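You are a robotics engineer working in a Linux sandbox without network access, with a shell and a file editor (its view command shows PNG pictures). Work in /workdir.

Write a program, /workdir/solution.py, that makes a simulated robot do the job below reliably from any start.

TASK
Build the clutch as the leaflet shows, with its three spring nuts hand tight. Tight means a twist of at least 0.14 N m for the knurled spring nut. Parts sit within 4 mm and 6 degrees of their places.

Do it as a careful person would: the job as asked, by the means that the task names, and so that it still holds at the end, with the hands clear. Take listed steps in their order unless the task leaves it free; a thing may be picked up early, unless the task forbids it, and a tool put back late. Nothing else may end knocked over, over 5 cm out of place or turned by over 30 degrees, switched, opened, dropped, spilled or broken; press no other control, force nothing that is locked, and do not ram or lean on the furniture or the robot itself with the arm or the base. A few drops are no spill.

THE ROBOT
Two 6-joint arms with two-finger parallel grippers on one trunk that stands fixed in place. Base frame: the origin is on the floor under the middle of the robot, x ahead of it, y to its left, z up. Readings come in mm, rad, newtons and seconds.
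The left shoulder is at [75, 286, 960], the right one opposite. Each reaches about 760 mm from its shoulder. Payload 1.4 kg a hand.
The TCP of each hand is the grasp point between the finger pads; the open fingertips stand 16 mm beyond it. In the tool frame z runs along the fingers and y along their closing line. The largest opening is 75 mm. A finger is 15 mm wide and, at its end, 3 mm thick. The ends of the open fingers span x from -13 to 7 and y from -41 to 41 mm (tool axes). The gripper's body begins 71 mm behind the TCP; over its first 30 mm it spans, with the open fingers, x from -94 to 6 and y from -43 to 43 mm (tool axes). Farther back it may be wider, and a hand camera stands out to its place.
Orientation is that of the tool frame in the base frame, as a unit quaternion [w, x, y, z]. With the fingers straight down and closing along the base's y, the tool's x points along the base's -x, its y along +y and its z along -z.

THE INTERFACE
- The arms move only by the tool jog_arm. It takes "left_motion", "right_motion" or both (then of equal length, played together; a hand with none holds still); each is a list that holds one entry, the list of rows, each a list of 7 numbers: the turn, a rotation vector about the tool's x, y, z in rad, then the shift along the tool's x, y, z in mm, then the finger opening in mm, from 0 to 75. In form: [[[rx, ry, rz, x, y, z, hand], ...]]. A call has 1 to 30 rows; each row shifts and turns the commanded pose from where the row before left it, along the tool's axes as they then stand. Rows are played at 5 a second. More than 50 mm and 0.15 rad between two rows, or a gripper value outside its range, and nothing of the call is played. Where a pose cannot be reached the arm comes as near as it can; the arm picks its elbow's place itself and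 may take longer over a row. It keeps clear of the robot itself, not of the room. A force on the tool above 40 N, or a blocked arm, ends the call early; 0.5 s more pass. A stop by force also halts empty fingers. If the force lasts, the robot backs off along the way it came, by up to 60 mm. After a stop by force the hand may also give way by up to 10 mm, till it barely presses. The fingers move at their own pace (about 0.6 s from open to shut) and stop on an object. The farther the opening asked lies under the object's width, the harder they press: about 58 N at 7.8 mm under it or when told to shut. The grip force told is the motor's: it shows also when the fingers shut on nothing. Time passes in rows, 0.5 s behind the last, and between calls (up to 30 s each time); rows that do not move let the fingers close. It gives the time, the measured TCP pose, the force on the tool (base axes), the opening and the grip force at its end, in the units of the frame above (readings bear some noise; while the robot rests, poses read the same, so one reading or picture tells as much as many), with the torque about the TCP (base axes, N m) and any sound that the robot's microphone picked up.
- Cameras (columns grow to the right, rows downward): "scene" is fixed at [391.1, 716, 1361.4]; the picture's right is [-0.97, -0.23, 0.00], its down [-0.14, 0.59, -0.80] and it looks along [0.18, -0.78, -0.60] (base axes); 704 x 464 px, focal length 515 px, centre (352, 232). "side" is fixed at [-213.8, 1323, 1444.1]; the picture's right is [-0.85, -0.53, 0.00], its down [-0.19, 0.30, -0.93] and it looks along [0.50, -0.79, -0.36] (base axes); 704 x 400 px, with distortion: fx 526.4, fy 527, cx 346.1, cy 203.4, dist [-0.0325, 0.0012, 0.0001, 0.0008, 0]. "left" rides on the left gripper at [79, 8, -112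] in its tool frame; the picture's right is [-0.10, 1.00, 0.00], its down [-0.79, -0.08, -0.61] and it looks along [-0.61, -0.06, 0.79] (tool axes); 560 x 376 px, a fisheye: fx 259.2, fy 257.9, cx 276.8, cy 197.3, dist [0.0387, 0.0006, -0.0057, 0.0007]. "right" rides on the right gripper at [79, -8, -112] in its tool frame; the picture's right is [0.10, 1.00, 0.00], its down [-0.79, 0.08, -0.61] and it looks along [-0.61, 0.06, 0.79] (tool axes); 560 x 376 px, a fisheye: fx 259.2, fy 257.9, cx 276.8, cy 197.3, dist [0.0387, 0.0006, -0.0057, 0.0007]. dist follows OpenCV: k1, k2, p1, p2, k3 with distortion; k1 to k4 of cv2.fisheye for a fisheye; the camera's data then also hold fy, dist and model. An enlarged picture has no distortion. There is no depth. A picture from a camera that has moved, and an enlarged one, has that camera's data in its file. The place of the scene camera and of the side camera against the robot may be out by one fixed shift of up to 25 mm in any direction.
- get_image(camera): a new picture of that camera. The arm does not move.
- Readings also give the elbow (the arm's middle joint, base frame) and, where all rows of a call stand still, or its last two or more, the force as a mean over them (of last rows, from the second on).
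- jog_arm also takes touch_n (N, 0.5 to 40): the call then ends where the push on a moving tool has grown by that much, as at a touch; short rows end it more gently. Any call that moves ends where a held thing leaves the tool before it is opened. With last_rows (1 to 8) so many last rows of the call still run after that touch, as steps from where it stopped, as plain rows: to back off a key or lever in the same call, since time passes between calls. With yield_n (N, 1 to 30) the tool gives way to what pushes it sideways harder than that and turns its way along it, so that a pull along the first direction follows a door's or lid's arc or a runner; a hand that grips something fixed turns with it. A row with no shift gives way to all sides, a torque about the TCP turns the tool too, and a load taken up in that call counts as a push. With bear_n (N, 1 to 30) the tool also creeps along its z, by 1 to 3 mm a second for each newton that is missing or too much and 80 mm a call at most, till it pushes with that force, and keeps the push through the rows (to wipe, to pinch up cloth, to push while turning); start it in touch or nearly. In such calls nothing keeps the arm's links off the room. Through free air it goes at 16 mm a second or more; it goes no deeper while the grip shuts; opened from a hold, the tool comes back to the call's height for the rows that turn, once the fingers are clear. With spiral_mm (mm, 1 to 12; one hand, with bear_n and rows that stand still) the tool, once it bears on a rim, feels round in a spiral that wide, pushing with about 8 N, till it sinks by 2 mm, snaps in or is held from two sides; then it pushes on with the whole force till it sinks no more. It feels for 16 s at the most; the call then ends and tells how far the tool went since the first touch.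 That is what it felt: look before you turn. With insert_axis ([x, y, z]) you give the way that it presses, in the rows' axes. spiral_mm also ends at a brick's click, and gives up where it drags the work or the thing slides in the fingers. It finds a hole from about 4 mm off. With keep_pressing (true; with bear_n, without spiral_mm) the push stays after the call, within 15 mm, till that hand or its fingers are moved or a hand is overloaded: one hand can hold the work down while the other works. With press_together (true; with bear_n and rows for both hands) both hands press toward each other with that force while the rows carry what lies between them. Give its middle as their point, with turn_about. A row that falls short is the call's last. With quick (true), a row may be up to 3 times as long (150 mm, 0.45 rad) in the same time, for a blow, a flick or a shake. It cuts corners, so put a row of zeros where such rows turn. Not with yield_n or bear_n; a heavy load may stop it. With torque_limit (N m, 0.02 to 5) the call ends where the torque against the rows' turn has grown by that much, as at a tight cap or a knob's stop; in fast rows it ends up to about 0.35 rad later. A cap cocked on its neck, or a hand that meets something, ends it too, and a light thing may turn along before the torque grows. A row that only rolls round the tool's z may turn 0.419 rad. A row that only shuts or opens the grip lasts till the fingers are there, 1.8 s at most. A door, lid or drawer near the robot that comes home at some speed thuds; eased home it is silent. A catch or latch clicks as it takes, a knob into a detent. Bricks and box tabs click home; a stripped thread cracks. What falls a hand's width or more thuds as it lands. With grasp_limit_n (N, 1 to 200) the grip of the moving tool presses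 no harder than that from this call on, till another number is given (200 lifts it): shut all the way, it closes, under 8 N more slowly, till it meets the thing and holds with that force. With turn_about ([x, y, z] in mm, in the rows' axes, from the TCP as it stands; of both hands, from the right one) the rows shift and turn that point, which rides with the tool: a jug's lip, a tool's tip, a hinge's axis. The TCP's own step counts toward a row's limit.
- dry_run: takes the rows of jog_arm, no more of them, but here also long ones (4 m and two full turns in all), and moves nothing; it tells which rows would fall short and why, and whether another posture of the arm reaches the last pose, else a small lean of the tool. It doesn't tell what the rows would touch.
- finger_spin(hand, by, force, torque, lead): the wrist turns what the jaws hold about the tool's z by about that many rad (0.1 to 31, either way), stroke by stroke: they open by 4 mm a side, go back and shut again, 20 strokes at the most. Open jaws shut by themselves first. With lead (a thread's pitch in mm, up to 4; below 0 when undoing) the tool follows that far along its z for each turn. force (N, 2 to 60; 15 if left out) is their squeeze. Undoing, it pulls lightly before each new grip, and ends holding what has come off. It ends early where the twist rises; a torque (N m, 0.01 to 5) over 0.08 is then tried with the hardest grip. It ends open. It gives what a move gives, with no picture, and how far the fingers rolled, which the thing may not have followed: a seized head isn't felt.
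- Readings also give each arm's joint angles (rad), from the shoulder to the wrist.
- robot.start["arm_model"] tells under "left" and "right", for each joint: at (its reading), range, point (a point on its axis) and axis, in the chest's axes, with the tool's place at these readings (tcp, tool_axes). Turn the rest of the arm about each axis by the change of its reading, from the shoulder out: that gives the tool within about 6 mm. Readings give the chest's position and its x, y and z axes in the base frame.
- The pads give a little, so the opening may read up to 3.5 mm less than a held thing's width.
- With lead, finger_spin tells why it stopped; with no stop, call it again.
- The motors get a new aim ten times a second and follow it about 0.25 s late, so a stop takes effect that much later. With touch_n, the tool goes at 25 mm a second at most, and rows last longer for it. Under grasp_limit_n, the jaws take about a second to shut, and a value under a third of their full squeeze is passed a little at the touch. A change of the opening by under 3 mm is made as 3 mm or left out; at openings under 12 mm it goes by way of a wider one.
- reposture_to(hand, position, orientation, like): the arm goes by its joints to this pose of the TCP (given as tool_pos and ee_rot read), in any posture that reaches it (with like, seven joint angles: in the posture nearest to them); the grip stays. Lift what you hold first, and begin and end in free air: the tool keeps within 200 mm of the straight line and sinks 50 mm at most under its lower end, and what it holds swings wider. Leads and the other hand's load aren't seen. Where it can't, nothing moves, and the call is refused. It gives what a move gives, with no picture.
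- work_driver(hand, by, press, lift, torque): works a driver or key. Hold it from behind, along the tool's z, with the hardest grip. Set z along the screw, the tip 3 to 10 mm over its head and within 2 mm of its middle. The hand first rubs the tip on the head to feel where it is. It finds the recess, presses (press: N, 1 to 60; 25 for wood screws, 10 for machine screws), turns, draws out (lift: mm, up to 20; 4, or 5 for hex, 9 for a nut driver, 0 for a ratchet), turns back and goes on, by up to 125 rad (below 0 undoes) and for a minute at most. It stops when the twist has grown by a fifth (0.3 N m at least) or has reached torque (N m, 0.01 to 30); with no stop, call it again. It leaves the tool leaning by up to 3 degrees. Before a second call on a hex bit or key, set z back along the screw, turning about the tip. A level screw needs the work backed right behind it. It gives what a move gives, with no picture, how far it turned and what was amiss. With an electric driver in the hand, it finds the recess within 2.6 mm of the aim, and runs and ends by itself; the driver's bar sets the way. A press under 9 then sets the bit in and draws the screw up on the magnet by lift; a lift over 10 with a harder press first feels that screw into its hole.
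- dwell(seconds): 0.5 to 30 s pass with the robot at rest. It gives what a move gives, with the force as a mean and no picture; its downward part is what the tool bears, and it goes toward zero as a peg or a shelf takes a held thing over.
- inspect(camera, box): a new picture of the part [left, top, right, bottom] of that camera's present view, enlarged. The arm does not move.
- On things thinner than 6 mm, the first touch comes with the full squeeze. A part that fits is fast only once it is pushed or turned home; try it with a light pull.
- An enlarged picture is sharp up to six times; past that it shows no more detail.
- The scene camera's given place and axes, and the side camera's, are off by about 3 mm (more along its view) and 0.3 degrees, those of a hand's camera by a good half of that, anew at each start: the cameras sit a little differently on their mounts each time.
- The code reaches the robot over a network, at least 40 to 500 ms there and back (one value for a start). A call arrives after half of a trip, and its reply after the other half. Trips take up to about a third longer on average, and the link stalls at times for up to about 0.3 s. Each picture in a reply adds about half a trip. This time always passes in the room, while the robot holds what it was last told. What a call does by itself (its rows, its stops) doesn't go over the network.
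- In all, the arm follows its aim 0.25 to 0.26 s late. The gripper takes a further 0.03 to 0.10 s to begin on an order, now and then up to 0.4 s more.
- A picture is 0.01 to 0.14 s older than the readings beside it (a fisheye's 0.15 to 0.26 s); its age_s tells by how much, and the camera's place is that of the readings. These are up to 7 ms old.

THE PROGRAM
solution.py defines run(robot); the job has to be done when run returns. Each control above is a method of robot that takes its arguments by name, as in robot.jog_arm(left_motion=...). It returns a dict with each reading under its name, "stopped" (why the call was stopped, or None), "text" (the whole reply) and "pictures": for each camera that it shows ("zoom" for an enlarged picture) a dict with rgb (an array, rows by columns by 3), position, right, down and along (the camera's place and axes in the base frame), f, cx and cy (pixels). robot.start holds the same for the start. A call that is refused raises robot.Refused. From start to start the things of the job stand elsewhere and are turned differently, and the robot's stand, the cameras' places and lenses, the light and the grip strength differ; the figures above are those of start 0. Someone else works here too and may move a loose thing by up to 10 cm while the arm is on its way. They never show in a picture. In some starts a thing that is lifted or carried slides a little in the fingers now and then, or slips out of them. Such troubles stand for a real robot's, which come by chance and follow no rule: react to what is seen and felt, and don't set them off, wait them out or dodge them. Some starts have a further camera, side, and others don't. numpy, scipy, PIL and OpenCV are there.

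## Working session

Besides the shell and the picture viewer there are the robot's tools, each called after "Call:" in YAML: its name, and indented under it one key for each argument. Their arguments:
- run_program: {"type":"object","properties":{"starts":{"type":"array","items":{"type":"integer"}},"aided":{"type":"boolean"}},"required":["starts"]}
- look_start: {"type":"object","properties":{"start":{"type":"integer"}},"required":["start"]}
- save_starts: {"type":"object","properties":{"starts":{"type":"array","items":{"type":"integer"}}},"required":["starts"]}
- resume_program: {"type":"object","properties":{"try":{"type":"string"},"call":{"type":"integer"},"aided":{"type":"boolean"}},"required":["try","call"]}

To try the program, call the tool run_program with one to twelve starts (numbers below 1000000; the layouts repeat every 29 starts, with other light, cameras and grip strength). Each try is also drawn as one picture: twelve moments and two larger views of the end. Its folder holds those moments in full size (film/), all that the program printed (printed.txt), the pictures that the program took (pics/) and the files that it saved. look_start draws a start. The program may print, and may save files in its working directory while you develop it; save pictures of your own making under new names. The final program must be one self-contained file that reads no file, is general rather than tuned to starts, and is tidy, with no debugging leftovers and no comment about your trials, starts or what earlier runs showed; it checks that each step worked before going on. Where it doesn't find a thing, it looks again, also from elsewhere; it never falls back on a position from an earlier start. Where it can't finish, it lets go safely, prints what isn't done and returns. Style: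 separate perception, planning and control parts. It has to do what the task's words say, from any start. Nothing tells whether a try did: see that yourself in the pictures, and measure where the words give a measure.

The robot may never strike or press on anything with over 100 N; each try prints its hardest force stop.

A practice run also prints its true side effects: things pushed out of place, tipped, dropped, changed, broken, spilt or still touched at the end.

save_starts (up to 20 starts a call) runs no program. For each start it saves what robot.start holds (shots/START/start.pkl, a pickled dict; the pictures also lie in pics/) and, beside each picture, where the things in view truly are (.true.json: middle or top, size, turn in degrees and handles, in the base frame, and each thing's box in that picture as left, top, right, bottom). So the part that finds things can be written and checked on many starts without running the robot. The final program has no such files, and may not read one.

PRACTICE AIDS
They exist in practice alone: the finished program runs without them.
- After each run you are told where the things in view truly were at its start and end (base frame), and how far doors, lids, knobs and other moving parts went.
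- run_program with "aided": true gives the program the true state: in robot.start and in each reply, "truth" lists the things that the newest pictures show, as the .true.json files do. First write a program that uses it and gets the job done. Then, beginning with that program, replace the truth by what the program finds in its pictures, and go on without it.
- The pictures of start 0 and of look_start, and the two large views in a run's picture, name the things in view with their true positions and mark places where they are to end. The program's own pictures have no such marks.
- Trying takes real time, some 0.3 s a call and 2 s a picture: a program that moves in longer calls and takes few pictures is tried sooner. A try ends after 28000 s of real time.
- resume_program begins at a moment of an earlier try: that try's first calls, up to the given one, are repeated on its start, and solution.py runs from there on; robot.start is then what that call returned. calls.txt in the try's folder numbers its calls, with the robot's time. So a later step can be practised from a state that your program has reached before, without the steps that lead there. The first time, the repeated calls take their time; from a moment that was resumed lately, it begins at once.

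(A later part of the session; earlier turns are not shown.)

```bash
cd /workdir && cat src/a_geom.py src/b_shapes.py
```

```text
import functools
import itertools

import cv2
import numpy as np
from scipy.spatial.transform import Rotation

# ======================================================================================
# GEOMETRY: poses are 4 x 4 matrices, lengths are mm, angles are rad unless named deg
# ======================================================================================
UP = np.array([0.0, 0.0, 1.0])
rad, deg = np.radians, np.degrees


def unit(v):
    v = np.asarray(v, float)
    return v / np.maximum(np.linalg.norm(v, axis=-1, keepdims=True), 1e-12)


def norm(v):
    return float(np.linalg.norm(v))


def rot(vector):
    return cv2.Rodrigues(np.asarray(vector, float).reshape(3, 1).copy())[0]


def rotvec(R):
    return Rotation.from_matrix(R).as_rotvec()


def rot_z(angle):
    return rot([0.0, 0.0, angle])


def frame(p=(0.0, 0.0, 0.0), R=None):
    T = np.eye(4)
    T[:3, 3] = p
    if R is not None:
        T[:3, :3] = R
    return T


def inv(T):
    return frame(-T[:3, :3].T @ T[:3, 3], T[:3, :3].T)


def apply(T, points):
    return np.asarray(points, float) @ T[:3, :3].T + T[:3, 3]


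def shifted(T, d):
    return frame(T[:3, 3] + d, T[:3, :3])


def turned(T, vector, pivot=None):
    """T turned by a rotation vector of the parent frame about a point (its origin by default)."""
    pivot = T[:3, 3] if pivot is None else np.asarray(pivot, float)
    R = rot(vector)
    return frame(pivot + R @ (T[:3, 3] - pivot), R @ T[:3, :3])


def nudged(T, step):
    """T shifted by step[:3] and turned by step[3:] about its origin, along the parent's axes."""
    return frame(T[:3, 3] + step[:3], rot(step[3:]) @ T[:3, :3])


def offset(A, B):
    """The step that nudges B into A."""
    return np.r_[A[:3, 3] - B[:3, 3], rotvec(A[:3, :3] @ B[:3, :3].T)]


def small_offset(A, B):
    R = A[:3, :3] @ B[:3, :3].T
    return np.r_[A[:3, 3] - B[:3, 3], (R[2, 1] - R[1, 2]) / 2, (R[0, 2] - R[2, 0]) / 2, (R[1, 0] - R[0, 1]) / 2]


def wrap(angle, period=2 * np.pi):
    return (angle + period / 2) % period - period / 2


def yaw_of(T):
    return float(np.arctan2(T[1, 0] - T[0, 1], T[0, 0] + T[1, 1]))


def angle_between(a, b):
    return float(np.arctan2(norm(np.cross(a, b)), np.dot(a, b)))


def tilt_of(T):
    return angle_between(T[:3, 2], UP)


def swing(a, b):
    """The shortest rotation vector that takes direction a to direction b."""
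    return unit(np.cross(a, b)) * angle_between(a, b)


def heading(angle):
    return np.array([np.cos(angle), np.sin(angle), 0.0])


def skew(v):
    return np.array([[0, -v[2], v[1]], [v[2], 0, -v[0]], [-v[1], v[0], 0.0]])
from a_geom import *


# ======================================================================================
# PART MODELS: edges to look for and solids that hide them; z is up from the underside
# ======================================================================================
TABLE_Z = 740.0
TRAY_Z = TABLE_Z + 9.0
FLOOR, HUB_TOP, WALL_TOP, BOSS_TOP, STUD_TOP = 42.0, 63.7, 65.7, 55.2, 91.5
STUD_CIRCLE = 24.0
STUD_ANGLES = rad(np.array([90.0, 210.0, 330.0]))


def polar(r, a, z=0.0):
    return np.array([r * np.cos(a), r * np.sin(a), z])


STUDS = np.array([polar(STUD_CIRCLE, a) for a in STUD_ANGLES])


class Shape:
    """Crease edges (point, tangent, two face normals), upright cylinders, and solid tubes and boxes.

    It looks the same after a turn by its period about z; a round shape has the period 0."""

    def __init__(self, name, height, radius, period=0.0):
        self.name, self.height, self.radius, self.period = name, height, radius, period
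        self.creases = np.zeros((0, 4, 3))
        self.coarse = np.zeros(0, bool)
        self.cylinders, self.solids, self.boxes = [], [], []

    def crease(self, points, tangent, first, second, coarse=True):
        rows = np.stack([np.broadcast_to(v, points.shape) for v in (points, tangent, first, second)], 1)
        self.creases = np.vstack([self.creases, rows])
        self.coarse = np.r_[self.coarse, np.full(len(rows), coarse)]

    def line(self, a, b, first, second, n, coarse=True):
        a, b = np.asarray(a, float), np.asarray(b, float)
        self.crease(a + (b - a) * ((np.arange(n) + 0.5) / n)[:, None], unit(b - a), first, second, coarse)

    def arc(self, r, z, outward, upward, n, span=(0.0, 2 * np.pi), centre=(0.0, 0.0, 0.0)):
        a = span[0] + (span[1] - span[0]) * (np.arange(n) + 0.5) / n
        radial = np.c_[np.cos(a), np.sin(a), 0 * a]
        self.crease(radial * r + z * UP + centre, np.cross(UP, radial), radial * outward, UP * upward)

    def teeth(self, count, radii, widths, phase, z, outward):
        pitch = 2 * np.pi / count
        outline = [(radii[0], -widths[0] / 2), (radii[1], -widths[1] / 2), (radii[1], widths[1] / 2),
                   (radii[0], widths[0] / 2), (radii[0], 1 - widths[0] / 2)]
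        for i in range(count):
            corners = [polar(r, phase + (i + part) * pitch, z) for r, part in outline]
            for a, b in zip(corners, corners[1:]):
                self.line(a, b, outward * np.cross(unit(b - a), UP), UP, 1, coarse=False)

    def cylinder(self, r, z0, z1, n, centre=(0.0, 0.0, 0.0)):
        self.cylinders.append((np.asarray(centre), r, z0 + (z1 - z0) * (np.arange(n) + 0.5) / n))

    def solid(self, r0, r1, z0, z1, centre=(0.0, 0.0, 0.0), keep=None):
        self.solids.append((np.asarray(centre), r0, r1, z0, z1, keep))

    def box(self, centre, half_x, half_y, z0, z1, spacing):
        middle, half = np.array([*centre, (z0 + z1) / 2]), np.array([half_x, half_y, (z1 - z0) / 2])
        self.boxes.append((middle, half))
        corners = middle + half * [(1, -1, 1), (1, 1, 1), (-1, 1, 1), (-1, -1, 1)]
        for a, b in zip(corners, np.roll(corners, -1, 0)):
            self.line(a, b, np.cross(unit(b - a), UP), UP, int(np.ceil(norm(b - a) / spacing)))

    def edges(self, eye):
        """Points, tangents and the coarse flag of the edges that face an eye in the shape's frame."""
        toward = unit(eye - self.creases[:, 0])
        facing = np.einsum("nk,nfk->nf", toward, self.creases[:, 2:]).max(1) > 0.08
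        points, tangents, coarse = [self.creases[facing, 0]], [self.creases[facing, 1]], [self.coarse[facing]]
        for centre, r, heights in self.cylinders:
            away = (eye - centre)[:2]
            if norm(away) > 1.5 * r:
                for side in (-1, 1):
                    a = np.arctan2(away[1], away[0]) + side * np.arccos(r / norm(away))
                    points.append(centre + polar(r, a) + heights[:, None] * UP)
                    tangents.append(np.tile(UP, (len(heights), 1)))
                    coarse.append(np.ones(len(heights), bool))
        return np.vstack(points), np.vstack(tangents), np.concatenate(coarse)

    def contains(self, points, margin=0.0):
        """Which points lie in the solids, grown by a margin."""
        inside = np.zeros(points.shape[:-1], bool)
        near = (points[..., 2] > -margin) & (points[..., 2] < self.height + margin)
        near &= np.hypot(points[..., 0], points[..., 1]) < self.radius + margin
        points = points[near]
        hit = np.zeros(len(points), bool)
        for centre, r0, r1, z0, z1, keep in self.solids:
            r = np.hypot(points[:, 0] - centre[0], points[:, 1] - centre[1])
            k = (points[:, 2] > z0 - margin) & (points[:, 2] < z1 + margin) & (r < r1 + margin)
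            if r0:
                k &= r > r0 - margin
            if keep:
                k[k] = keep(points[k], margin)
            hit |= k
        for middle, half in self.boxes:
            hit |= (np.abs(points - middle) < half + margin).all(1)
        inside[near] = hit
        return inside

    def distance(self, points):
        """How far points lie outside the solids, whose slots and small holes count as filled."""
        out = np.full(len(points), np.inf)
        for centre, r0, r1, z0, z1, _ in self.solids:
            r = np.hypot(points[:, 0] - centre[0], points[:, 1] - centre[1])
            aside = np.maximum(r - r1, r0 - r) if r0 > 20 else r - r1
            out = np.minimum(out, np.maximum(aside, np.maximum(points[:, 2] - z1, z0 - points[:, 2])))
        for middle, half in self.boxes:
            out = np.minimum(out, (np.abs(points - middle) - half).max(1))
        return out

    def cloud(self):
        """Points on the rims and sides of the solids."""
        points = []
        for centre, r0, r1, z0, z1, _ in self.solids:
            levels = np.linspace(z1, z0, 2 + int((z1 - z0) / 4)) if r1 < 20 else [z1] if z0 else [z1, z0]
            for r, z in itertools.product([r0, r1] if r0 > 20 else [r1], levels):
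                a = np.linspace(0, 2 * np.pi, 5 + int(1.6 * r), endpoint=False)
                points.append(centre + np.c_[r * np.cos(a), r * np.sin(a), z + 0 * a])
        for middle, half in self.boxes:
            corners = middle + half * [(1, -1, 1), (1, 1, 1), (-1, 1, 1), (-1, -1, 1)]
            for a, b in zip(corners, np.roll(corners, -1, 0)):
                points.append(np.linspace(a, b, int(norm(b - a) / 4) + 1, endpoint=False))
        return np.vstack(points)

    def pieces(self):
        """Sets of points whose convex hulls make up the boxes and solids."""
        pieces = [middle + half * list(itertools.product((-1, 1), repeat=3)) for middle, half in self.boxes]
        angles = np.arange(25) * np.pi / 12
        for centre, r0, r1, z0, z1, _ in self.solids:
            hollow = r0 > 20
            for span in zip(angles, angles[1:]) if hollow else [angles]:
                pieces.append(centre + [polar(r, a, z) for r in (r0 * hollow, r1) for a in span for z in (z0, z1)])
        return pieces

    def lookalikes(self, pose):
        """Nearby poses that a fit could mistake for this one."""
        return []

    def middle(self, pose):
        return apply(pose, [0.0, 0.0, self.height / 2])

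    def bounds(self, pose):
        """Points on the two end rims of the cylinder that holds the shape."""
        return apply(pose, [polar(self.radius, a, z) for a in np.arange(16) * np.pi / 8 for z in (0.0, self.height)])

    def hides(self, points, eye):
        """Which points (in the shape's frame) it hides from an eye."""
        rays = unit(eye - points)
        middle = np.array([0.0, 0.0, self.height / 2]) - points
        along = (middle * rays).sum(1)
        half = self.radius ** 2 + self.height ** 2 / 4 - (middle * middle).sum(1) + along ** 2
        crossing = np.flatnonzero((half > 0) & (along + np.sqrt(np.abs(half)) > 1))
        hidden = np.zeros(len(points), bool)
        if len(crossing):
            half, along = np.sqrt(half[crossing]), along[crossing]
            first, last = np.maximum(along - half, 0.7), along + half
            steps = np.linspace(0, 1, 70 if self.radius > 30 else 30) ** 1.4
            t = first[:, None] + (last - first)[:, None] * steps
            hidden[crossing] = self.contains(points[crossing, None] + rays[crossing, None] * t[..., None], -0.25).any(1)
        return hidden


def on_sector(count, half_width, wanted):
    """A test for points within (or outside) evenly spaced radial strips."""
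    def keep(points, margin):
        aside = np.abs(wrap(np.arctan2(points[:, 1], points[:, 0]), 2 * np.pi / count)) * 60.0
        return aside < half_width + margin if wanted else aside > half_width - margin
    return keep


def basket_shape():
    s = Shape("clutch basket", STUD_TOP, 114.0, 2 * np.pi)
    s.box((0, 0), 80, 80, 0, 13, 4.4)
    s.teeth(54, (67.17, 71.8), (0.6, 0.4), rad(1.667), 35.8, 1)
    slot = 7.755 / 60
    for i in range(8):
        span = (i * np.pi / 4 + slot, (i + 1) * np.pi / 4 - slot)
        s.arc(62.35, WALL_TOP, 1, 1, 12, span)
        s.arc(58.58, WALL_TOP, -1, 1, 12, span)
        for a, side in zip(span, (-1, 1)):
            face = side * np.cross(UP, heading(a))
            s.line(polar(62.35, a, FLOOR), polar(62.35, a, WALL_TOP), heading(a), face, 8)
            s.line(polar(58.58, a, FLOOR), polar(58.58, a, WALL_TOP), -heading(a), face, 8)
            s.line(polar(58.58, a, WALL_TOP), polar(62.35, a, WALL_TOP), face, UP, 2)
    s.teeth(30, (39.86, 41.25), (0.7, 0.29), 0.0, HUB_TOP, 1)
    s.arc(36.5, HUB_TOP, -1, 1, 70)
    s.arc(36.5, FLOOR, -1, 1, 50)
    s.arc(8.95, BOSS_TOP, 1, 1, 24)
    s.arc(4.31, BOSS_TOP, -1, 1, 16)
    s.arc(8.95, FLOOR, 1, 1, 24)
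    s.cylinder(8.95, FLOOR, BOSS_TOP, 5)
    for stud in STUDS * 1.004:
        s.cylinder(2.7, FLOOR, 79.0, 12, stud)
        s.cylinder(3.0, 79.0, STUD_TOP - 1, 8, stud)
        s.arc(2.1, STUD_TOP, 1, 1, 8, centre=stud)
        s.solid(0, 2.9, FLOOR, STUD_TOP - 0.3, stud)
    s.solid(0, 69.5, 27, 35.8)
    s.solid(0, 62.35, 13, FLOOR)
    s.solid(58.58, 62.35, FLOOR, WALL_TOP, keep=on_sector(8, 7.755, False))
    s.solid(36.5, 40.2, FLOOR, HUB_TOP)
    s.solid(4.31, 8.95, FLOOR, BOSS_TOP)
    return s


def friction_shape():
    inner, outer, tip, half = 43.1, 56.95, 62.5, 6.34
    s = Shape("friction plate", 3.0, 63.0, rad(45))
    s.arc(inner, 2.5, -1, 1, 60)
    tab = np.arcsin(half / outer)
    for i in range(8):
        R = rot_z(i * np.pi / 4)
        s.arc(outer, 2.5, 1, 1, 8, (i * np.pi / 4 + tab, (i + 1) * np.pi / 4 - tab))
        s.line(R @ [tip, -half, 2.5], R @ [tip, half, 2.5], R[:, 0], UP, 4)
        for side in (-1, 1):
            s.line(R @ [outer, side * half, 2.5], R @ [tip, side * half, 2.5], side * R[:, 1], UP, 3)
    for i in range(24):
        a = (i + 0.5) * np.pi / 12
        s.arc(55.9, 3.0, 0, 1, 2, (a - 0.111, a + 0.111))
        for side in (-1, 1):
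            s.line(polar(44.2, a + side * 0.111, 3), polar(55.9, a + side * 0.111, 3), UP, UP, 3)
    s.solid(inner, outer, 0, 2.7)
    s.solid(outer - 1, tip, 0, 2.7, keep=on_sector(8, half, True))
    return s


def steel_shape():
    s = Shape("steel plate", 2.0, 56.0, rad(12))
    s.arc(56.0, 2.0, 1, 1, 120)
    s.teeth(30, (42.78, 41.2), (0.71, 0.37), rad(6.0), 2.0, -1)
    s.coarse |= np.abs((s.creases[:, 1] * unit(s.creases[:, 0])).sum(1)) < 0.3
    s.solid(42.8, 56, 0, 2)
    return s


PLATE_TOP, KNOB_TOP, KNOB_RADIUS = 13.85, 24.8, 7.62


def pressure_shape():
    s = Shape("pressure plate", KNOB_TOP, 56.0, rad(120))
    s.arc(56.1, PLATE_TOP, 1, 1, 100)
    s.arc(56.1, 0.0, 1, -1, 70)
    s.cylinder(56.1, 0.0, PLATE_TOP, 4)
    for hole in STUDS:
        s.arc(11.33, PLATE_TOP, -1, 1, 30, centre=hole)
        s.arc(11.33, PLATE_TOP - 3, -1, -1, 20, centre=hole)
    for i in range(6):
        a, b = rad(30 + 60 * i), rad(90 + 60 * i)
        face = heading((a + b) / 2)
        s.line(polar(KNOB_RADIUS, a, KNOB_TOP), polar(KNOB_RADIUS, b, KNOB_TOP), face, UP, 3)
        s.line(polar(KNOB_RADIUS, a, PLATE_TOP), polar(KNOB_RADIUS, b, PLATE_TOP), face, face, 3)
        s.line(polar(KNOB_RADIUS, a, PLATE_TOP), polar(KNOB_RADIUS, a, KNOB_TOP), face, heading(a - np.pi / 6), 3)
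    s.solid(0, 56, PLATE_TOP - 3, PLATE_TOP,
            keep=lambda p, margin: np.linalg.norm(p[:, None, :2] - STUDS[:, :2], axis=2).min(1) > 11.13 - margin)
    s.solid(43, 55.9, 0, PLATE_TOP - 3)
    s.solid(0, 6.5, PLATE_TOP, KNOB_TOP)
    return s


def turned_shape(name, profile, solids):
    """A round part from its outline (r, z), which runs from the underside outward, up and inward again."""
    profile = np.array(profile, float)
    s = Shape(name, profile[:, 1].max(), profile[:, 0].max())
    for before, (r, z), after in zip(np.roll(profile, 1, 0), profile, np.roll(profile, -1, 0)):
        if r > 0:
            a = np.linspace(0, 2 * np.pi, 36 if r > 6 else 18, endpoint=False)
            radial = np.c_[np.cos(a), np.sin(a), 0 * a]
            faces = [radial * dz - UP * dr for dr, dz in unit([(r, z) - before, after - (r, z)])]
            s.crease(radial * r + z * UP, np.cross(UP, radial), *faces)
            if after[0] == r and after[1] > z:
                s.cylinder(r, z, after[1], 10 if after[1] > z + 3 else 2)
    for solid in solids:
        s.solid(*solid)
    return s


def lifter_shape():
    stem, head, neck, top, tip, bevel = 3.8, 8.0, 13.3, 20.6, 1.0, 0.8
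    return turned_shape("clutch lifter", [(0, 0), (stem - tip, 0), (stem, tip), (stem, neck), (head, neck),
                                          (head, top - bevel), (head - bevel, top), (0, top)],
                        [(0, stem, 0.6, neck), (0, head, neck, top - 0.6)])


def cup_shape():
    body, flange, neck, top, bore, hole, bevel = 10.52, 12.5, 20.5, 22.05, 9.37, 4.17, 0.45
    return turned_shape("spring cup", [(hole, 0), (body - bevel, 0), (body, bevel), (body, neck), (flange, neck),
                                       (flange, top), (bore, top), (bore - 0.5, 1.5), (hole, 1.5)],
                        [(bore, body, 0.3, top), (bore, flange, neck, top), (hole, body, 0.3, 1.5)])


def nut_shape():
    rim, collar, neck, top, hole, sink, bevel, ribs = 9.4, 9.05, 1.53, 13.1, 3.28, 3.77, 0.49, 9.45
    s = turned_shape("knurled spring nut", [(sink, 0), (collar - bevel, 0), (collar, bevel), (collar, neck),
                                            (rim, neck), (rim, top), (hole, top), (hole, 0.4)],
                     [(hole, collar, 0.3, top), (hole, rim, neck, top)])
    s.cylinders = []
    s.cylinder(ribs, neck, top, 10)
    return s


class Spring(Shape):
    """A right-handed coil whose end turns lie flatter; seen from near its axis it looks like a tube."""

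    PITCH = 4.44

    def __init__(self):
        super().__init__("clutch spring", 32.0, 8.0)
        coil, wire, turns, end, rise, low, high = 6.83, 1.13, 7.8, 0.88, 1.32, 1.2, 30.65
        self.coil, self.wire = coil, wire
        self.knots = np.array([0, end, turns - end, turns]), np.array([low, low + rise, high - rise, high])
        t = np.linspace(0.02, turns - 0.02, 150)
        self.core, self.along = self.point(t), unit(self.point(t + 0.01) - self.point(t - 0.01))
        self.solid(coil - wire, coil + wire, 1.0, 31.0)
        self.cylinder(coil + wire, 1.0, 31.0, 10)
        for (z, upward), outward in itertools.product(((1.0, -1), (31.0, 1)), (-1, 1)):
            self.arc(coil + outward * wire, z, outward, upward, 36)

    @staticmethod
    def end_on(eye):
        return abs(unit(eye - 16 * UP)[2]) > np.cos(rad(33))

    def lookalikes(self, pose):
        return [pose @ frame(self.PITCH * (turns + coils) * UP, rot_z(2 * np.pi * turns))
                for turns in (0, -1 / 3, 1 / 3) for coils in (0, -1, 1) if 0 < abs(turns) + abs(coils) and abs(turns + coils) < 1.2]

    def point(self, t):
        return np.c_[self.coil * np.cos(2 * np.pi * t), self.coil * np.sin(2 * np.pi * t), np.interp(t, *self.knots)]

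    def edges(self, eye):
        if self.end_on(eye):
            return super().edges(eye)
        side = self.wire * unit(np.cross(self.along, eye - self.core))
        points = np.vstack([self.core + side, self.core - side])
        return points, np.vstack([self.along] * 2), np.ones(len(points), bool)

    def hides(self, points, eye):
        hidden = super().hides(points, eye)
        if self.end_on(eye):
            return hidden
        hidden |= self.contains(points, 1.0)
        rays, middle = unit(eye - points[hidden]), self.point(np.linspace(0, self.knots[0][-1], 320))
        away = middle - points[hidden, None]
        along = np.einsum("nmk,nk->nm", away, rays)
        hidden[hidden] = (((away * away).sum(2) - along ** 2 < (0.97 * self.wire) ** 2) & (along > 1.5)).any(1)
        return hidden


class Tray(Shape):
    """A square board with a pair of rails at each rest for a plate, and with pegs (x, y, radius, top)."""

    HALF = 145.0

    def __init__(self, name, period, rests, pegs):
        super().__init__(name, 21.0, 206.0, period)
        self.rests = np.array([(x, y, 18.0) for x, y in rests])
        self.box((0, 0), self.HALF, self.HALF, 0, 9, 4.0)
        for (x, y), side in itertools.product(rests, (-31, 31)):
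            self.box((x, y + side), 50, 4, 9, 18, 5.0)
        for x, y, r, top in pegs:
            self.arc(r, top, 1, 1, int(3 * r), centre=(x, y, 0))
            self.cylinder(r, 9, top, 3, (x, y, 0))
            self.solid(0, r, 9, top, (x, y, 0))

    def hides(self, points, eye):
        return np.zeros(len(points), bool)


PLATE_TRAY = Tray("plate tray", np.pi, list(itertools.product((-75, 75), (-75, 75))), [])
PARTS_TRAY = Tray("parts tray", 2 * np.pi, [(75, 75), (75, -75)],
                  [(x, y, 2.5, 17) for x in (-115, -75, -35) for y in (100, 40, -20)] + [(-75, -105, 9.5, 20)])
BASKET, FRICTION, STEEL, PRESSURE = basket_shape(), friction_shape(), steel_shape(), pressure_shape()
LIFTER, CUP, SPRING, NUT = lifter_shape(), cup_shape(), Spring(), nut_shape()
LEAFLET = [FRICTION, STEEL, FRICTION, STEEL, FRICTION, LIFTER, PRESSURE, *[CUP] * 3, *[SPRING] * 3, *[NUT] * 3]
PLATES = (FRICTION, PRESSURE, STEEL)

FINGER_END, FINGER_BACK, FINGER_FRONT = 15.5, 7.3, -3.2


class Hand:
    """The gripper at one opening, in the tool's frame, as convex pieces that each want some berth."""

    # A piece has two cross sections: z, x from and to, y from and to (for a finger: beyond its inner face).
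    TIP = ((FINGER_END, FINGER_FRONT, FINGER_BACK, 0.0, 2.9), (-10.8, -26.0, 7.5, 0.0, 7.6))
    ROOT = ((-10.8, -26.0, 7.5, 0.3, 7.6), (-62.0, -85.0, 8.0, 2.5, 28.0))
    BODY = (((-60.0, -99.0, 10.0, -44.0, 44.0), (-95.0, -95.0, 10.0, -44.0, 44.0)),
            ((-95.0, -76.0, -12.0, -32.0, 32.0), (-215.0, -76.0, -12.0, -32.0, 32.0)))
    CAMERA = (((-104.0, 66.0, 89.0, -28.0, 28.0), (-124.0, 66.0, 102.5, -28.0, 28.0)),
              ((-112.0, -12.0, 70.0, -14.0, 14.0), (-130.0, -12.0, 70.0, -14.0, 14.0)))
    BERTHS = np.array([0.0, 0.0, 1.0, 1.0, 4.0, 4.0, 4.0, 4.0])

    def __init__(self, gap):
        self.gap = gap
        pieces = [self.piece(sections, side, gap / 2) for sections in (self.TIP, self.ROOT) for side in (-1, 1)]
        pieces += [self.piece(sections) for sections in self.BODY + self.CAMERA]
        self.planes = np.array([self.faces(*piece) for piece in pieces])
        self.corners = np.array([[(x, y, z) for z, *sides in piece for x in sides[:2] for y in sides[2:]]
                                 for piece in pieces])

    @staticmethod
    def piece(sections, side=1, aside=0.0):
        return np.array([[z, x0, x1, *sorted(side * (np.array([y0, y1]) + aside))] for z, x0, x1, y0, y1 in sections])

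    @staticmethod
    def faces(low, high):
        """The outward normals and offsets of a piece's six faces."""
        slope = (high[1:] - low[1:]) / (high[0] - low[0])
        normals = np.array([[0, 0, 1], [0, 0, -1], [-1, 0, slope[0]], [1, 0, -slope[1]], [0, -1, slope[2]],
                            [0, 1, -slope[3]]])
        limits = np.r_[low[0], -high[0], (low[1:] - slope * low[0]) * [-1, 1, -1, 1]]
        return np.c_[normals, limits] / np.linalg.norm(normals, axis=1)[:, None]

    def hides(self, points, eye):
        hidden = np.zeros(len(points), bool)
        for planes in self.planes[:6]:
            outside, rate = points @ planes[:, :3].T - planes[:, 3] - 1.0, (eye - points) @ planes[:, :3].T
            crossing = -outside / np.where(np.abs(rate) < 1e-9, 1e-9, rate)
            hidden |= np.where(rate < 0, crossing, 0).max(1) < np.where(rate >= 0, crossing, 1).min(1)
        return hidden

    def clearance(self, points):
        """How far the nearest of some points stays outside the pieces' berths."""
        planes = self.planes.reshape(-1, 4)
        outside = (planes[:, :3] @ points.T - planes[:, 3:]).reshape(len(self.planes), 6, -1).max(1)
        return float((outside - self.BERTHS[:, None]).min(initial=np.inf))


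@functools.lru_cache(maxsize=None)
def hand(gap):
    return Hand(gap)


class Fingers:
    """The edges of the fingers at one opening, as a thing to be fitted."""

    CORNERS = np.array([(6.94, 2.78, 16.51), (7.04, 7.6, -10.79), (7.49, 17.3, -35.0), (7.25, 0.04, 15.15),
                        (-3.18, 0.03, 15.36), (-15.99, -0.05, 0.0), (-34.67, 1.31, -20.0)])
    EDGES = ((0, 1, 14), (1, 2, 20), (3, 0, 3), (3, 4, 6), (4, 5, 10), (5, 6, 12))

    def __init__(self, gap):
        self.gap = gap

    def edges(self, eye):
        points, tangents = [], []
        for side, (a, b, n) in itertools.product((-1, 1), self.EDGES):
            if b < 4 or self.gap / 2 - side * eye[1] > 10:
                first, last = (self.CORNERS[[a, b]] + [0, self.gap / 2, 0]) * [1, side, 1]
                points.append(first + (last - first) * np.linspace(0.1, 0.9, n)[:, None])
                tangents.append(np.tile(unit(last - first), (n, 1)))
        return np.vstack(points), np.vstack(tangents), np.ones(sum(map(len, points)), bool)

    def hides(self, points, eye):
        return np.zeros(len(points), bool)
```

```bash
cd /workdir && cat src/c_vision.py src/d_arm.py
```

```text
from b_shapes import *


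# ======================================================================================
# PERCEPTION 1: cameras, and fitting a model's edges to a picture
# ======================================================================================
def sample(image, pixels):
    """Bilinear values of an image at an array of pixel coordinates."""
    grid = (pixels.reshape(pixels.shape[0], -1, 2) - 0.5).astype(np.float32)
    values = cv2.remap(image, grid, None, cv2.INTER_LINEAR, borderMode=cv2.BORDER_REPLICATE)
    return values.reshape(pixels.shape[:-1] + image.shape[2:])


class View:
    """A picture with its lens, the pose that was read for it and the pose that it is believed to have."""

    def __init__(self, camera, picture):
        self.camera = camera
        self.rgb = picture["rgb"]
        self.size = np.array(self.rgb.shape[1::-1])
        axes = np.array([picture["right"], picture["down"], picture["along"]]).T
        self.read_pose = frame(picture["position"], Rotation.from_matrix(axes).as_matrix())
        self.pose = self.read_pose
        self.focal = np.array([picture["f"], picture.get("fy", picture["f"])])
        self.centre = np.array([picture["cx"], picture["cy"]])
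        self.model, self.dist = picture.get("model"), picture.get("dist")
        self.blockers = []
        self.cache = {}

    @property
    def eye(self):
        return self.pose[:3, 3]

    def project(self, points, pose=None):
        q = apply(inv(self.pose if pose is None else pose), points)
        if self.model == "fisheye":
            r = np.maximum(np.hypot(q[..., 0], q[..., 1]), 1e-9)
            t = np.arctan2(r, q[..., 2])
            xy = q[..., :2] * (t * np.polyval(np.r_[self.dist[3::-1], 1], t * t) / r)[..., None]
        else:
            xy = q[..., :2] / np.maximum(q[..., 2:], 1e-3)
            if self.model:
                r2 = np.minimum((xy * xy).sum(-1, keepdims=True), 4.0)
                xy = xy * (1 + r2 * (self.dist[0] + r2 * self.dist[1]))
        return xy * self.focal + self.centre

    def ground(self, pixel, height):
        """The point at a height that shows at a pixel of an enlarged picture."""
        ray = self.pose[:3, :3] @ np.r_[(pixel - self.centre) / self.focal, 1.0]
        return self.eye + ray * (height - self.eye[2]) / min(ray[2], -0.05)

    def covers(self, pixels, border=3):
        return ((pixels > border) & (pixels < self.size - border)).all(-1)

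    def scale_at(self, point):
        """Pixels per mm at a point."""
        return self.focal[0] / max(float((point - self.eye) @ self.pose[:3, 2]), 20.0)

    def gradients(self, blur):
        if blur not in self.cache:
            image = np.log(cv2.GaussianBlur(self.rgb.astype(np.float32), (0, 0), blur) + 25)
            self.cache[blur] = [cv2.Sobel(image, cv2.CV_32F, *order, scale=blur / 8) for order in ((1, 0), (0, 1))]
        return self.cache[blur]

    def orientations(self, spread):
        """Edge directions as doubled-angle vectors, evened out for contrast and then spread."""
        key = ("orientations", spread)
        if key not in self.cache:
            gx, gy = self.gradients(1.5)
            xx, yy, xy = (gx * gx).sum(2), (gy * gy).sum(2), (gx * gy).sum(2)
            level = cv2.GaussianBlur(np.sqrt(xx + yy), (0, 0), 4.5) + 0.015
            field = np.dstack([xx - yy, 2 * xy]) / (xx + yy + level ** 2)[..., None]
            self.cache[key] = cv2.GaussianBlur(field, (0, 0), spread)
        return self.cache[key]

    def hidden(self, points, blockers=()):
        out = np.zeros(len(points), bool)
        for shape, pose in (*self.blockers, *blockers):
            back = inv(pose)
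            out[~out] = shape.hides(apply(back, points[~out]), apply(back, self.eye))
        return out

    def shows(self, points, share=1.0):
        """Whether that share of some points is in the picture and not behind a hand."""
        return np.mean(self.covers(self.project(points)) & ~self.hidden(points)) >= share

    def outline(self, shape, pose, blockers=(), coarse_only=False):
        """The visible edge points of a shape with their tangents, in the shape's frame."""
        points, tangents, coarse = shape.edges(apply(inv(pose), self.eye))
        world = apply(pose, points)
        across = np.linalg.norm(np.cross(tangents @ pose[:3, :3].T, unit(world - self.eye)), axis=1)
        seen = self.covers(self.project(world)) & (across > 0.25) & (coarse | (not coarse_only))
        seen[seen] = ~self.hidden(world[seen], [(shape, pose), *blockers])
        return points[seen], tangents[seen]

    def trace(self, points, tangents, pose):
        """Pixels and image normals of edge points."""
        pixels = self.project(apply(pose, points))
        along = unit(self.project(apply(pose, points + 0.1 * tangents)) - pixels)
        return pixels, np.c_[-along[:, 1], along[:, 0]]

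    def edge_candidates(self, pixels, normals, reach, blur):
        """For each point the offsets and strengths of the four best edges along its normal."""
        step = max(1.0, 0.7 * blur)
        offsets = np.arange(-int(reach / step) - 1, int(reach / step) + 2) * step
        gx, gy = (sample(g, pixels[:, None] + normals[:, None] * offsets[:, None]) for g in self.gradients(blur))
        across = ((gx * normals[:, :1, None] + gy * normals[:, 1:, None]) ** 2).sum(2)
        agreement = across / ((gx * gx + gy * gy).sum(2) + 1e-9)
        e = np.sqrt(across)
        before, here, after = e[:, :-2], e[:, 1:-1], e[:, 2:]
        strength = ((here > before) & (here >= after)) * here ** 2 / (here ** 2 + 0.025 ** 2) * agreement[:, 1:-1] ** 4
        refined = offsets[1:-1] + step * np.clip(0.5 * (before - after) / np.minimum(before - 2 * here + after, -1e-9),
                                                 -0.5, 0.5)
        best = np.argsort(-strength, 1)[:, :4]
        return np.take_along_axis(refined, best, 1), np.take_along_axis(strength, best, 1)


class Fit:
    """A fitted pose, the share of its edges that were found, their count and the information that they give."""

    def __init__(self, pose, quality=0.0, count=0, information=np.zeros((6, 6)), surprise=0.0, pull=np.zeros(6)):
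        self.pose, self.quality, self.count = pose, quality, count
        self.information, self.surprise, self.pull = information, surprise, pull

    @property
    def score(self):
        return self.quality - 0.002 * self.surprise


def spread(shift, turn_deg, R=np.eye(3)):
    """A pose covariance from standard deviations along and about the axes R."""
    sigma = np.r_[np.broadcast_to(shift, 3), rad(np.broadcast_to(turn_deg, 3))]
    axes = np.kron(np.eye(2), R)
    return axes @ np.diag(sigma ** 2) @ axes.T


def lever(arm):
    """Maps a small motion about one point to the same motion about that point plus arm."""
    L = np.eye(6)
    L[:3, 3:] = -skew(arm)
    return L


def slide(view, shape, pose, reach_mm, blockers=()):
    """The pose shifted across the line of sight to where the shape's main edges match best, and how well."""
    points, tangents = view.outline(shape, pose, blockers, coarse_only=True)
    if len(points) < 12:
        return pose, 0.0
    pixels, n = view.trace(points, tangents, pose)
    scale = view.scale_at(apply(pose, points.mean(0)))
    reach = int(min(reach_mm * scale, 260)) + 1
    cells = pixels.astype(int)
    low, high = cells.min(0), cells.max(0) + 1
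    pattern = np.zeros((high[1] - low[1], high[0] - low[0], 2), np.float32)
    np.add.at(pattern, tuple((cells - low).T[::-1]), np.c_[n[:, 0] ** 2 - n[:, 1] ** 2, 2 * n[:, 0] * n[:, 1]])
    field = cv2.copyMakeBorder(view.orientations(3.0), *[reach] * 4, cv2.BORDER_CONSTANT)
    match = cv2.matchTemplate(field[low[1]:high[1] + 2 * reach, low[0]:high[0] + 2 * reach], pattern, cv2.TM_CCORR)
    move = np.array(cv2.minMaxLoc(match)[3]) - reach
    return shifted(pose, view.pose[:3, :2] @ move / scale), float(match.max()) / len(points)


WIDE = ((20, 2.5, 8.0), (10, 1.5, 4.0), (6, 1.2, 2.2), (4, 1.2, 1.3))
NARROW = WIDE[1:]


def refine(views, shape, pose, prior, covariance, blockers=(), stages=NARROW):
    """Robust least squares on the distances from the shape's edges to the edges in one or more views."""
    stiffness = np.linalg.inv(covariance)
    for stage, (reach, blur, sigma) in enumerate(stages):
        if stage in (0, len(stages) - 1):
            outlines = [view.outline(shape, pose, blockers) for view in views]
        rows, offsets, strengths = [], [], []
        for view, (points, tangents) in zip(views, outlines):
            if len(points):
                pixels, normals = view.trace(points, tangents, pose)
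                world = apply(pose, points)
                slope = np.stack([((view.project(world + 0.01 * e) - pixels) * normals).sum(1) for e in np.eye(3)], 1)
                rows.append(100 * np.c_[slope, np.cross(world - pose[:3, 3], slope)])
                found = view.edge_candidates(pixels, normals, reach, blur)
                offsets.append(found[0])
                strengths.append(found[1])
        if sum(map(len, rows)) < 15:
            return Fit(pose)
        J, offsets, strengths = np.vstack(rows), np.vstack(offsets), np.vstack(strengths)
        step, to_prior = np.zeros(6), offset(prior, pose)
        for _ in range(10):
            miss = offsets - (J @ step)[:, None]
            pull = strengths * np.exp(-0.5 * (miss / sigma) ** 2)
            total = pull.sum(1)
            weight = total / (total + 0.15)
            information = (J.T * weight) @ J / (3 * sigma ** 2)
            gradient = J.T @ ((pull * miss).sum(1) / (total + 0.15)) / (3 * sigma ** 2)
            step += np.linalg.solve(information + stiffness, gradient + stiffness @ (to_prior - step))
        pose = nudged(pose, step)
    away = offset(pose, prior)
    return Fit(pose, float(weight.mean()), len(weight), information, float(away @ stiffness @ away), stiffness @ away)


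def locate(view, shape, prior, covariance, blockers=(), guesses=None, good=1.0):
    """The best fit of a shape in a view, tried from its expected pose or from several guesses."""
    reach = 3 * np.sqrt(np.linalg.eigvalsh(covariance[:3, :3])[-1])
    best = Fit(prior)
    for guess in guesses or [prior]:
        starts = [guess]
        slid = slide(view, shape, guess, reach, blockers)[0]
        if norm(slid[:3, 3] - guess[:3, 3]) * view.scale_at(guess[:3, 3]) > 3:
            starts.insert(0, slid)
        for start, stages in itertools.product(starts, (NARROW, WIDE)):
            fit = refine([view], shape, start, prior, covariance, blockers, stages)
            if fit.score > best.score:
                best = fit
            if best.score > good:
                break
        if best.score > good:
            break
    return polish(view, shape, best, prior, covariance, blockers)


def polish(view, shape, fit, prior, covariance, blockers):
    """The best of a fit and its lookalikes."""
    if not fit.count:
        return fit
    end_on = shape is SPRING and SPRING.end_on(apply(inv(fit.pose), view.eye))
    starts = [fit.pose] + ([] if end_on else shape.lookalikes(fit.pose))
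    return max((refine([view], shape, start, prior, covariance, blockers, NARROW[1:]) for start in starts),
               key=lambda other: other.score)


def scan(view, shape, centre, half, yaws, count=3):
    """The level poses around a centre at which a shape's main edges match best, the best first."""
    scale = view.scale_at(centre)
    step = max(3.0, 2.5 / scale)
    field = view.orientations(round(0.7 * step * scale))
    shifts = np.stack(np.meshgrid(*(np.arange(-h, h + 1, step) for h in half), [0.0]), -1).reshape(-1, 3)
    scores = np.zeros((len(yaws), len(shifts)))
    for row, yaw in zip(scores, yaws):
        pose = frame(centre, rot_z(yaw))
        eye = apply(inv(pose), view.eye)
        points, tangents, coarse = shape.edges(eye)
        chosen = np.flatnonzero(coarse & ~shape.hides(points, eye))
        chosen = chosen[np.linspace(0, len(chosen) - 1, 110).astype(int)]
        for first in range(0, len(shifts), 500):
            world = apply(pose, points[chosen]) + shifts[first:first + 500, None]
            pixels = view.project(world)
            u, v = np.moveaxis(unit(view.project(world + tangents[chosen] @ pose[:3, :3].T) - pixels), -1, 0)
            found = sample(field, pixels)
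            agreement = found[..., 0] * (v * v - u * u) - found[..., 1] * 2 * u * v
            row[first:first + 500] = (agreement * view.covers(pixels)).mean(1)
    poses = []
    for _ in range(count):
        which, where = np.unravel_index(scores.argmax(), scores.shape)
        poses.append(frame(centre + shifts[where], rot_z(yaws[which])))
        scores[:, np.linalg.norm(shifts - shifts[where], axis=1) < 50.0] = -1
    return poses


def ribs_offset(view, pose):
    """How far the middle of a nut's ribs lies above the nut's own middle; the plain collar is at its underside."""
    eye = apply(inv(pose), view.eye)
    if np.hypot(*eye[:2]) < 0.6 * norm(eye):
        return 0.0
    around = np.arctan2(eye[1], eye[0]) + rad(np.arange(-52.5, 52.5, 1.5))
    heights = np.linspace(-1.0, NUT.height + 1.0, 61)
    points = apply(pose, np.array([[polar(9.2, a, z) for a in around] for z in heights]))
    usable = ~view.hidden(points[::10].reshape(-1, 3)).reshape(-1, len(around)).any(0)
    if usable.sum() < 25:
        return 0.0
    shade = np.log(sample(view.rgb[..., 1].astype(np.float32), view.project(points[:, usable])) + 10)
    waves = (shade - cv2.blur(shade, (11, 1))) @ (np.exp(24j * around[usable]) * np.hanning(usable.sum()))
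    typical = waves[15:46].mean()
    ribbed = np.clip(2 * (waves / typical).real - 0.5, 0, 1)
    return float(ribbed @ heights / ribbed.sum() - NUT.height / 2)
from c_vision import *


# ======================================================================================
# ARM MODEL: kinematics, and a filter that learns how the readings err
# ======================================================================================
MOVING_JOINTS = [0, 1, 3, 4, 5, 6]


class Kinematics:
    def __init__(self, model, chest):
        self.home = np.array(model["at"])[MOVING_JOINTS]
        self.limits = np.array(model["range"])[MOVING_JOINTS].T
        self.points = apply(chest, np.array(model["point"])[MOVING_JOINTS])
        self.axes = unit(np.array(model["axis"])[MOVING_JOINTS]) @ chest[:3, :3].T
        self.tool = chest @ frame(model["tcp"], Rotation.from_matrix(np.array(model["tool_axes"]).T).as_matrix())
        self.base = self.points[0]
        mirrored = np.sign(self.axes[0, 2])
        self.signs = np.array([mirrored, 1, 1, 1, mirrored, mirrored])
        outward, roll_axis = np.cross(self.axes[1], UP), mirrored * self.axes[5]
        wrist = self.points[5] + roll_axis * ((self.points[4] - self.points[5]) @ roll_axis)
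        self.wrist, self.roll_axis = apply(inv(self.tool), wrist), roll_axis @ self.tool[:3, :3]
        self.shoulder = np.array([(self.points[1] - self.base) @ outward, self.points[1][2]])
        self.links = [norm(b - a) for a, b in zip(self.points[1:4], [*self.points[2:4], wrist])]
        self.zero = self.home - self.angles(self.tool)[0]

    def chain(self, q):
        """The tool's pose with each joint's axis and a point on it."""
        R, t = np.eye(3), np.zeros(3)
        axes, points = np.empty((6, 3)), np.empty((6, 3))
        for i in range(6):
            axes[i], points[i] = R @ self.axes[i], R @ self.points[i] + t
            R = R @ rot(self.axes[i] * (q[i] - self.home[i]))
            t = points[i] - R @ self.points[i]
        return frame(t, R) @ self.tool, axes, points

    def forward(self, q):
        return self.chain(q)[0]

    def jacobian(self, q):
        T, axes, points = self.chain(q)
        return T, np.vstack([np.cross(axes, T[:3, 3] - points).T, axes.T])

    def angles(self, poses):
        """The angles between the links for tool poses, and the length that the arm has to spare."""
        R = poses[..., :3, :3]
        wrist, roll_axis = R @ self.wrist + poses[..., :3, 3], R @ self.roll_axis
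        away = wrist - self.base
        azimuth = np.arctan2(away[..., 1], away[..., 0])
        outward = np.stack([np.cos(azimuth), np.sin(azimuth), 0 * azimuth], -1)
        side = np.cross(UP, outward)
        lean = np.arctan2(-(roll_axis * outward).sum(-1), -roll_axis[..., 2]) + np.pi
        upper, fore, last = self.links
        r = np.hypot(away[..., 0], away[..., 1]) - self.shoulder[0] - last * np.sin(lean)
        z = wrist[..., 2] - self.shoulder[1] - last * np.cos(lean)
        span = np.hypot(r, z)
        bend = np.arccos(np.clip((span ** 2 - upper ** 2 - fore ** 2) / (2 * upper * fore), -1, 1))
        rise = np.arctan2(r, z) - np.arctan2(fore * np.sin(bend), upper + fore * np.cos(bend))
        yaw_axis = unit(np.cross(side, roll_axis))
        roll = np.arctan2((np.cross(yaw_axis, R[..., 0]) * roll_axis).sum(-1), (yaw_axis * R[..., 0]).sum(-1))
        yaw = -np.arcsin(np.clip((roll_axis * side).sum(-1), -1, 1))
        angles = np.stack([azimuth, rise, bend, wrap(lean - rise - bend), yaw, roll], -1)
        return angles * self.signs, upper + fore - span

    def solve(self, poses):
        """Joint angles for tool poses, and the length to spare (below zero where the arm is too short)."""
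        angles, spare = self.angles(poses)
        return angles + self.zero, spare

    def margin(self, q, spare):
        """How far (rad) postures are from a joint's stop or from the stretched arm."""
        return np.minimum(np.minimum(q - self.limits[0], self.limits[1] - q).min(-1), spare / 150.0)

    def skeleton(self, q):
        """Points along the links and the gripper."""
        T, _, points = self.chain(q)
        path = [*points[1:4], *apply(T, [self.wrist, (-44, 0, -80), (0, 0, 0), (0, 0, -110), (85, 0, -115)])]
        return np.vstack([np.linspace(a, b, 5) for a, b in zip(path, path[1:])])


class ArmErrors:
    """How an arm's true pose departs from its reading, as a function of a parameter vector."""

    JOINT, SAG, GAIN, PLAY, BASE, TOOL, MOUNT, LOCAL = (slice(6 * i, 6 * i + 6) for i in range(8))
    SIGMA = np.r_[rad([0.7, 0.8, 1.0, 3.5, 2.5, 3.0]), rad([0.01, 0.6, 0.6, 1.5, 1.0, 0.01]), rad([0.4] * 6),
                  rad([0.1, 0.01, 0.01, 0.02, 0.08, 0.1]), [9, 7, 6], rad([0.4] * 3), [2.5] * 3, rad([0.2, 0.2, 0.5]),
                  [2.2] * 3, rad([0.15] * 3), [0.6] * 3, rad([0.12] * 3)]
    TYPICAL = np.array([0.5, 0.6, 1.3, 0.7, 1.57, 0.0])
    TYPICAL_LOAD = np.array([0.0, -1.8, -1.1, -0.3, 0.0, 0.0])

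    def __init__(self, kinematics):
        self.kinematics = kinematics
        self.posture = None

    def slack(self, x, q):
        """Roughly, the true joint angles less their readings."""
        return x[self.JOINT] + x[self.GAIN] * (q - self.TYPICAL) + x[self.SAG] * self.TYPICAL_LOAD

    def tool(self, x, q, read):
        if self.posture is None or (self.posture[0] != q).any():
            nominal, J = self.kinematics.jacobian(q)
            weight_arm = nominal[:3, :3] @ [-44.0, 0.0, -120.0]
            self.posture = q.copy(), inv(nominal), (J[2] + weight_arm[1] * J[3] - weight_arm[0] * J[4]) / 300.0
        _, back, load = self.posture
        bent = q + x[self.JOINT] + x[self.PLAY] + x[self.SAG] * load + x[self.GAIN] * (q - self.TYPICAL)
        T = self.kinematics.forward(bent) @ back @ read @ nudged(np.eye(4), x[self.TOOL])
        T = shifted(turned(T, x[self.BASE][3:], self.kinematics.base), x[self.BASE][:3])
        return nudged(T, x[self.LOCAL])


class Estimator:
    """A Kalman filter over the errors of the arms and cameras, and the poses of the fixtures and of one part."""

    FIXED_SIGMA = np.r_[[14.0] * 3, rad([0.35] * 3)]
    THINGS = (BASKET.name, PLATE_TRAY.name, PARTS_TRAY.name, "part")

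    def __init__(self, kinematics):
        self.errors = {name: ArmErrors(k) for name, k in kinematics.items()}
        sigmas = {"left": ArmErrors.SIGMA, "right": ArmErrors.SIGMA, "scene": self.FIXED_SIGMA,
                  "side": self.FIXED_SIGMA, **{thing: np.ones(6) for thing in self.THINGS}}
        ends = np.cumsum([len(s) for s in sigmas.values()])
        self.index = {name: np.arange(end - len(s), end) for (name, s), end in zip(sigmas.items(), ends)}
        self.x = np.zeros(ends[-1])
        self.P = np.diag(np.concatenate(list(sigmas.values())) ** 2)
        self.reference = {thing: np.eye(4) for thing in self.THINGS}
        self.holder = None

    def state(self, name, x=None):
        return (self.x if x is None else x)[self.index[name]]

    def tool(self, name, q, read, x=None):
        return self.errors[name].tool(self.state(name, x), q, read)

    def mount(self, name, nominal, x=None):
        return nudged(nominal, self.state(name, x)[ArmErrors.MOUNT])

    def camera(self, view, x=None):
        if view.camera in self.errors:
            return self.tool(view.camera, view.q, view.read_tool, x) @ self.mount(view.camera, view.mount, x)
        return nudged(view.read_pose, self.state(view.camera, x))

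    def local(self, thing, x=None):
        """A thing's pose in the room or, for a held part, in the tool's frame."""
        return nudged(self.reference[thing], self.state(thing, x))

    def pose(self, thing, x=None):
        if thing == "part" and self.holder:
            return self.tool(self.holder.name, self.holder.q, self.holder.read, x) @ self.local(thing, x)
        return self.local(thing, x)

    def sources(self, thing):
        return {thing, self.holder.name} if thing == "part" and self.holder else {thing}

    def jacobian(self, function, names):
        """How a pose that depends on the named groups of states moves and turns with them."""
        H, here = np.zeros((6, len(self.x))), function(self.x)
        for i in np.concatenate([self.index[name] for name in names]):
            x = self.x.copy()
            x[i] += 1e-5
            H[:, i] = small_offset(function(x), here) * 1e5
        return H

    def sighting(self, view, expected, names):
        """How the pose at which a thing shows in a view changes with the states."""
        held_still = self.camera(view)
        return self.jacobian(lambda x: held_still @ inv(self.camera(view, x)) @ expected(x), {view.camera, *names})

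    def doubt(self, view, thing):
        """The covariance of the pose at which a tracked thing, or a thing at a given pose, will show in a view."""
        if isinstance(thing, str):
            H = self.sighting(view, lambda x: self.pose(thing, x), self.sources(thing))
        else:
            H = self.sighting(view, lambda x: thing, ())
        return H @ self.P @ H.T

    def track(self, thing, pose, covariance):
        index = self.index[thing]
        self.reference[thing], self.x[index] = pose, 0.0
        self.P[index] = self.P[:, index] = 0.0
        self.loosen(thing, covariance)
        if thing == "part":
            self.holder = None

    def loosen(self, thing, covariance):
        self.P[np.ix_(self.index[thing], self.index[thing])] += covariance

    def hand_over(self, arm):
        """From now on the part rides with an arm, or (None) stays where it is."""
        index, names = self.index["part"], self.sources("part") | ({arm.name} if arm else set())

        def anew(x):
            pose = self.pose("part", x)
            return inv(self.tool(arm.name, arm.q, arm.read, x)) @ pose if arm else pose
        F = np.eye(len(self.x))
        F[index] = self.jacobian(anew, names)
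        self.reference["part"], self.holder = anew(self.x), arm
        self.x[index] = 0.0
        self.P = F @ self.P @ F.T

    def travelled(self, name, distance, joint_travel):
        """An arm's local error fades as it moves, and the play in a joint shifts as that joint turns."""
        for group, kept in ((ArmErrors.LOCAL, np.full(6, np.exp(-distance / 150.0))),
                            (ArmErrors.PLAY, np.exp(-np.abs(joint_travel) / rad(0.25)))):
            index = self.index[name][group]
            self.x[index] *= kept
            self.P[index] *= kept[:, None]
            self.P[:, index] *= kept
            self.P[index, index] += (1 - kept ** 2) * ArmErrors.SIGMA[group] ** 2

    def absorb(self, view, fit, expected, names, slack):
        """Learn from a fit that should have had the expected pose; the view's pose and the fit follow."""
        spread_of_fit = np.linalg.inv(fit.information + np.diag([1e-3] * 3 + [3.0] * 3))
        relative = inv(view.pose) @ fit.pose
        pull = np.clip(spread_of_fit @ fit.pull, *np.outer([-1, 1], [5, 5, 5, 0.1, 0.1, 0.1]))
        start = self.x.copy()
        for _ in range(2):
            H = self.sighting(view, expected, names)
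            innovation = offset(self.camera(view) @ relative, expected(self.x)) + pull + H @ (self.x - start)
            gain = self.P @ H.T @ np.linalg.inv(H @ self.P @ H.T + spread_of_fit + slack)
            self.x = start + gain @ innovation
            if np.abs(innovation[:3]).max() < 3 and np.abs(innovation[3:]).max() < 0.015:
                break
        self.P = self.P - gain @ H @ self.P
        self.P = (self.P + self.P.T) / 2
        view.pose = self.camera(view)
        fit.pose = view.pose @ relative

    def see(self, view, thing, shape, fit):
        """Learn from a fit of a tracked thing. A small thing tells little about its distance and its lean."""
        sight = fit.pose[:3, 3] - view.eye
        blur = max(0.08, 0.35 / view.scale_at(fit.pose[:3, 3])) / min(shape.radius, 70.0)
        slack = spread(0.1, deg(blur))
        slack[:3, :3] += max(blur, 0.02 * (shape.radius < 30)) ** 2 * np.outer(sight, sight)
        self.absorb(view, fit, lambda x: self.pose(thing, x), self.sources(thing), slack)

    def see_fingers(self, view, fit):
        self.absorb(view, fit, lambda x: self.tool(view.camera, view.q, view.read_tool, x), (), spread(0.1, 0.1))
```

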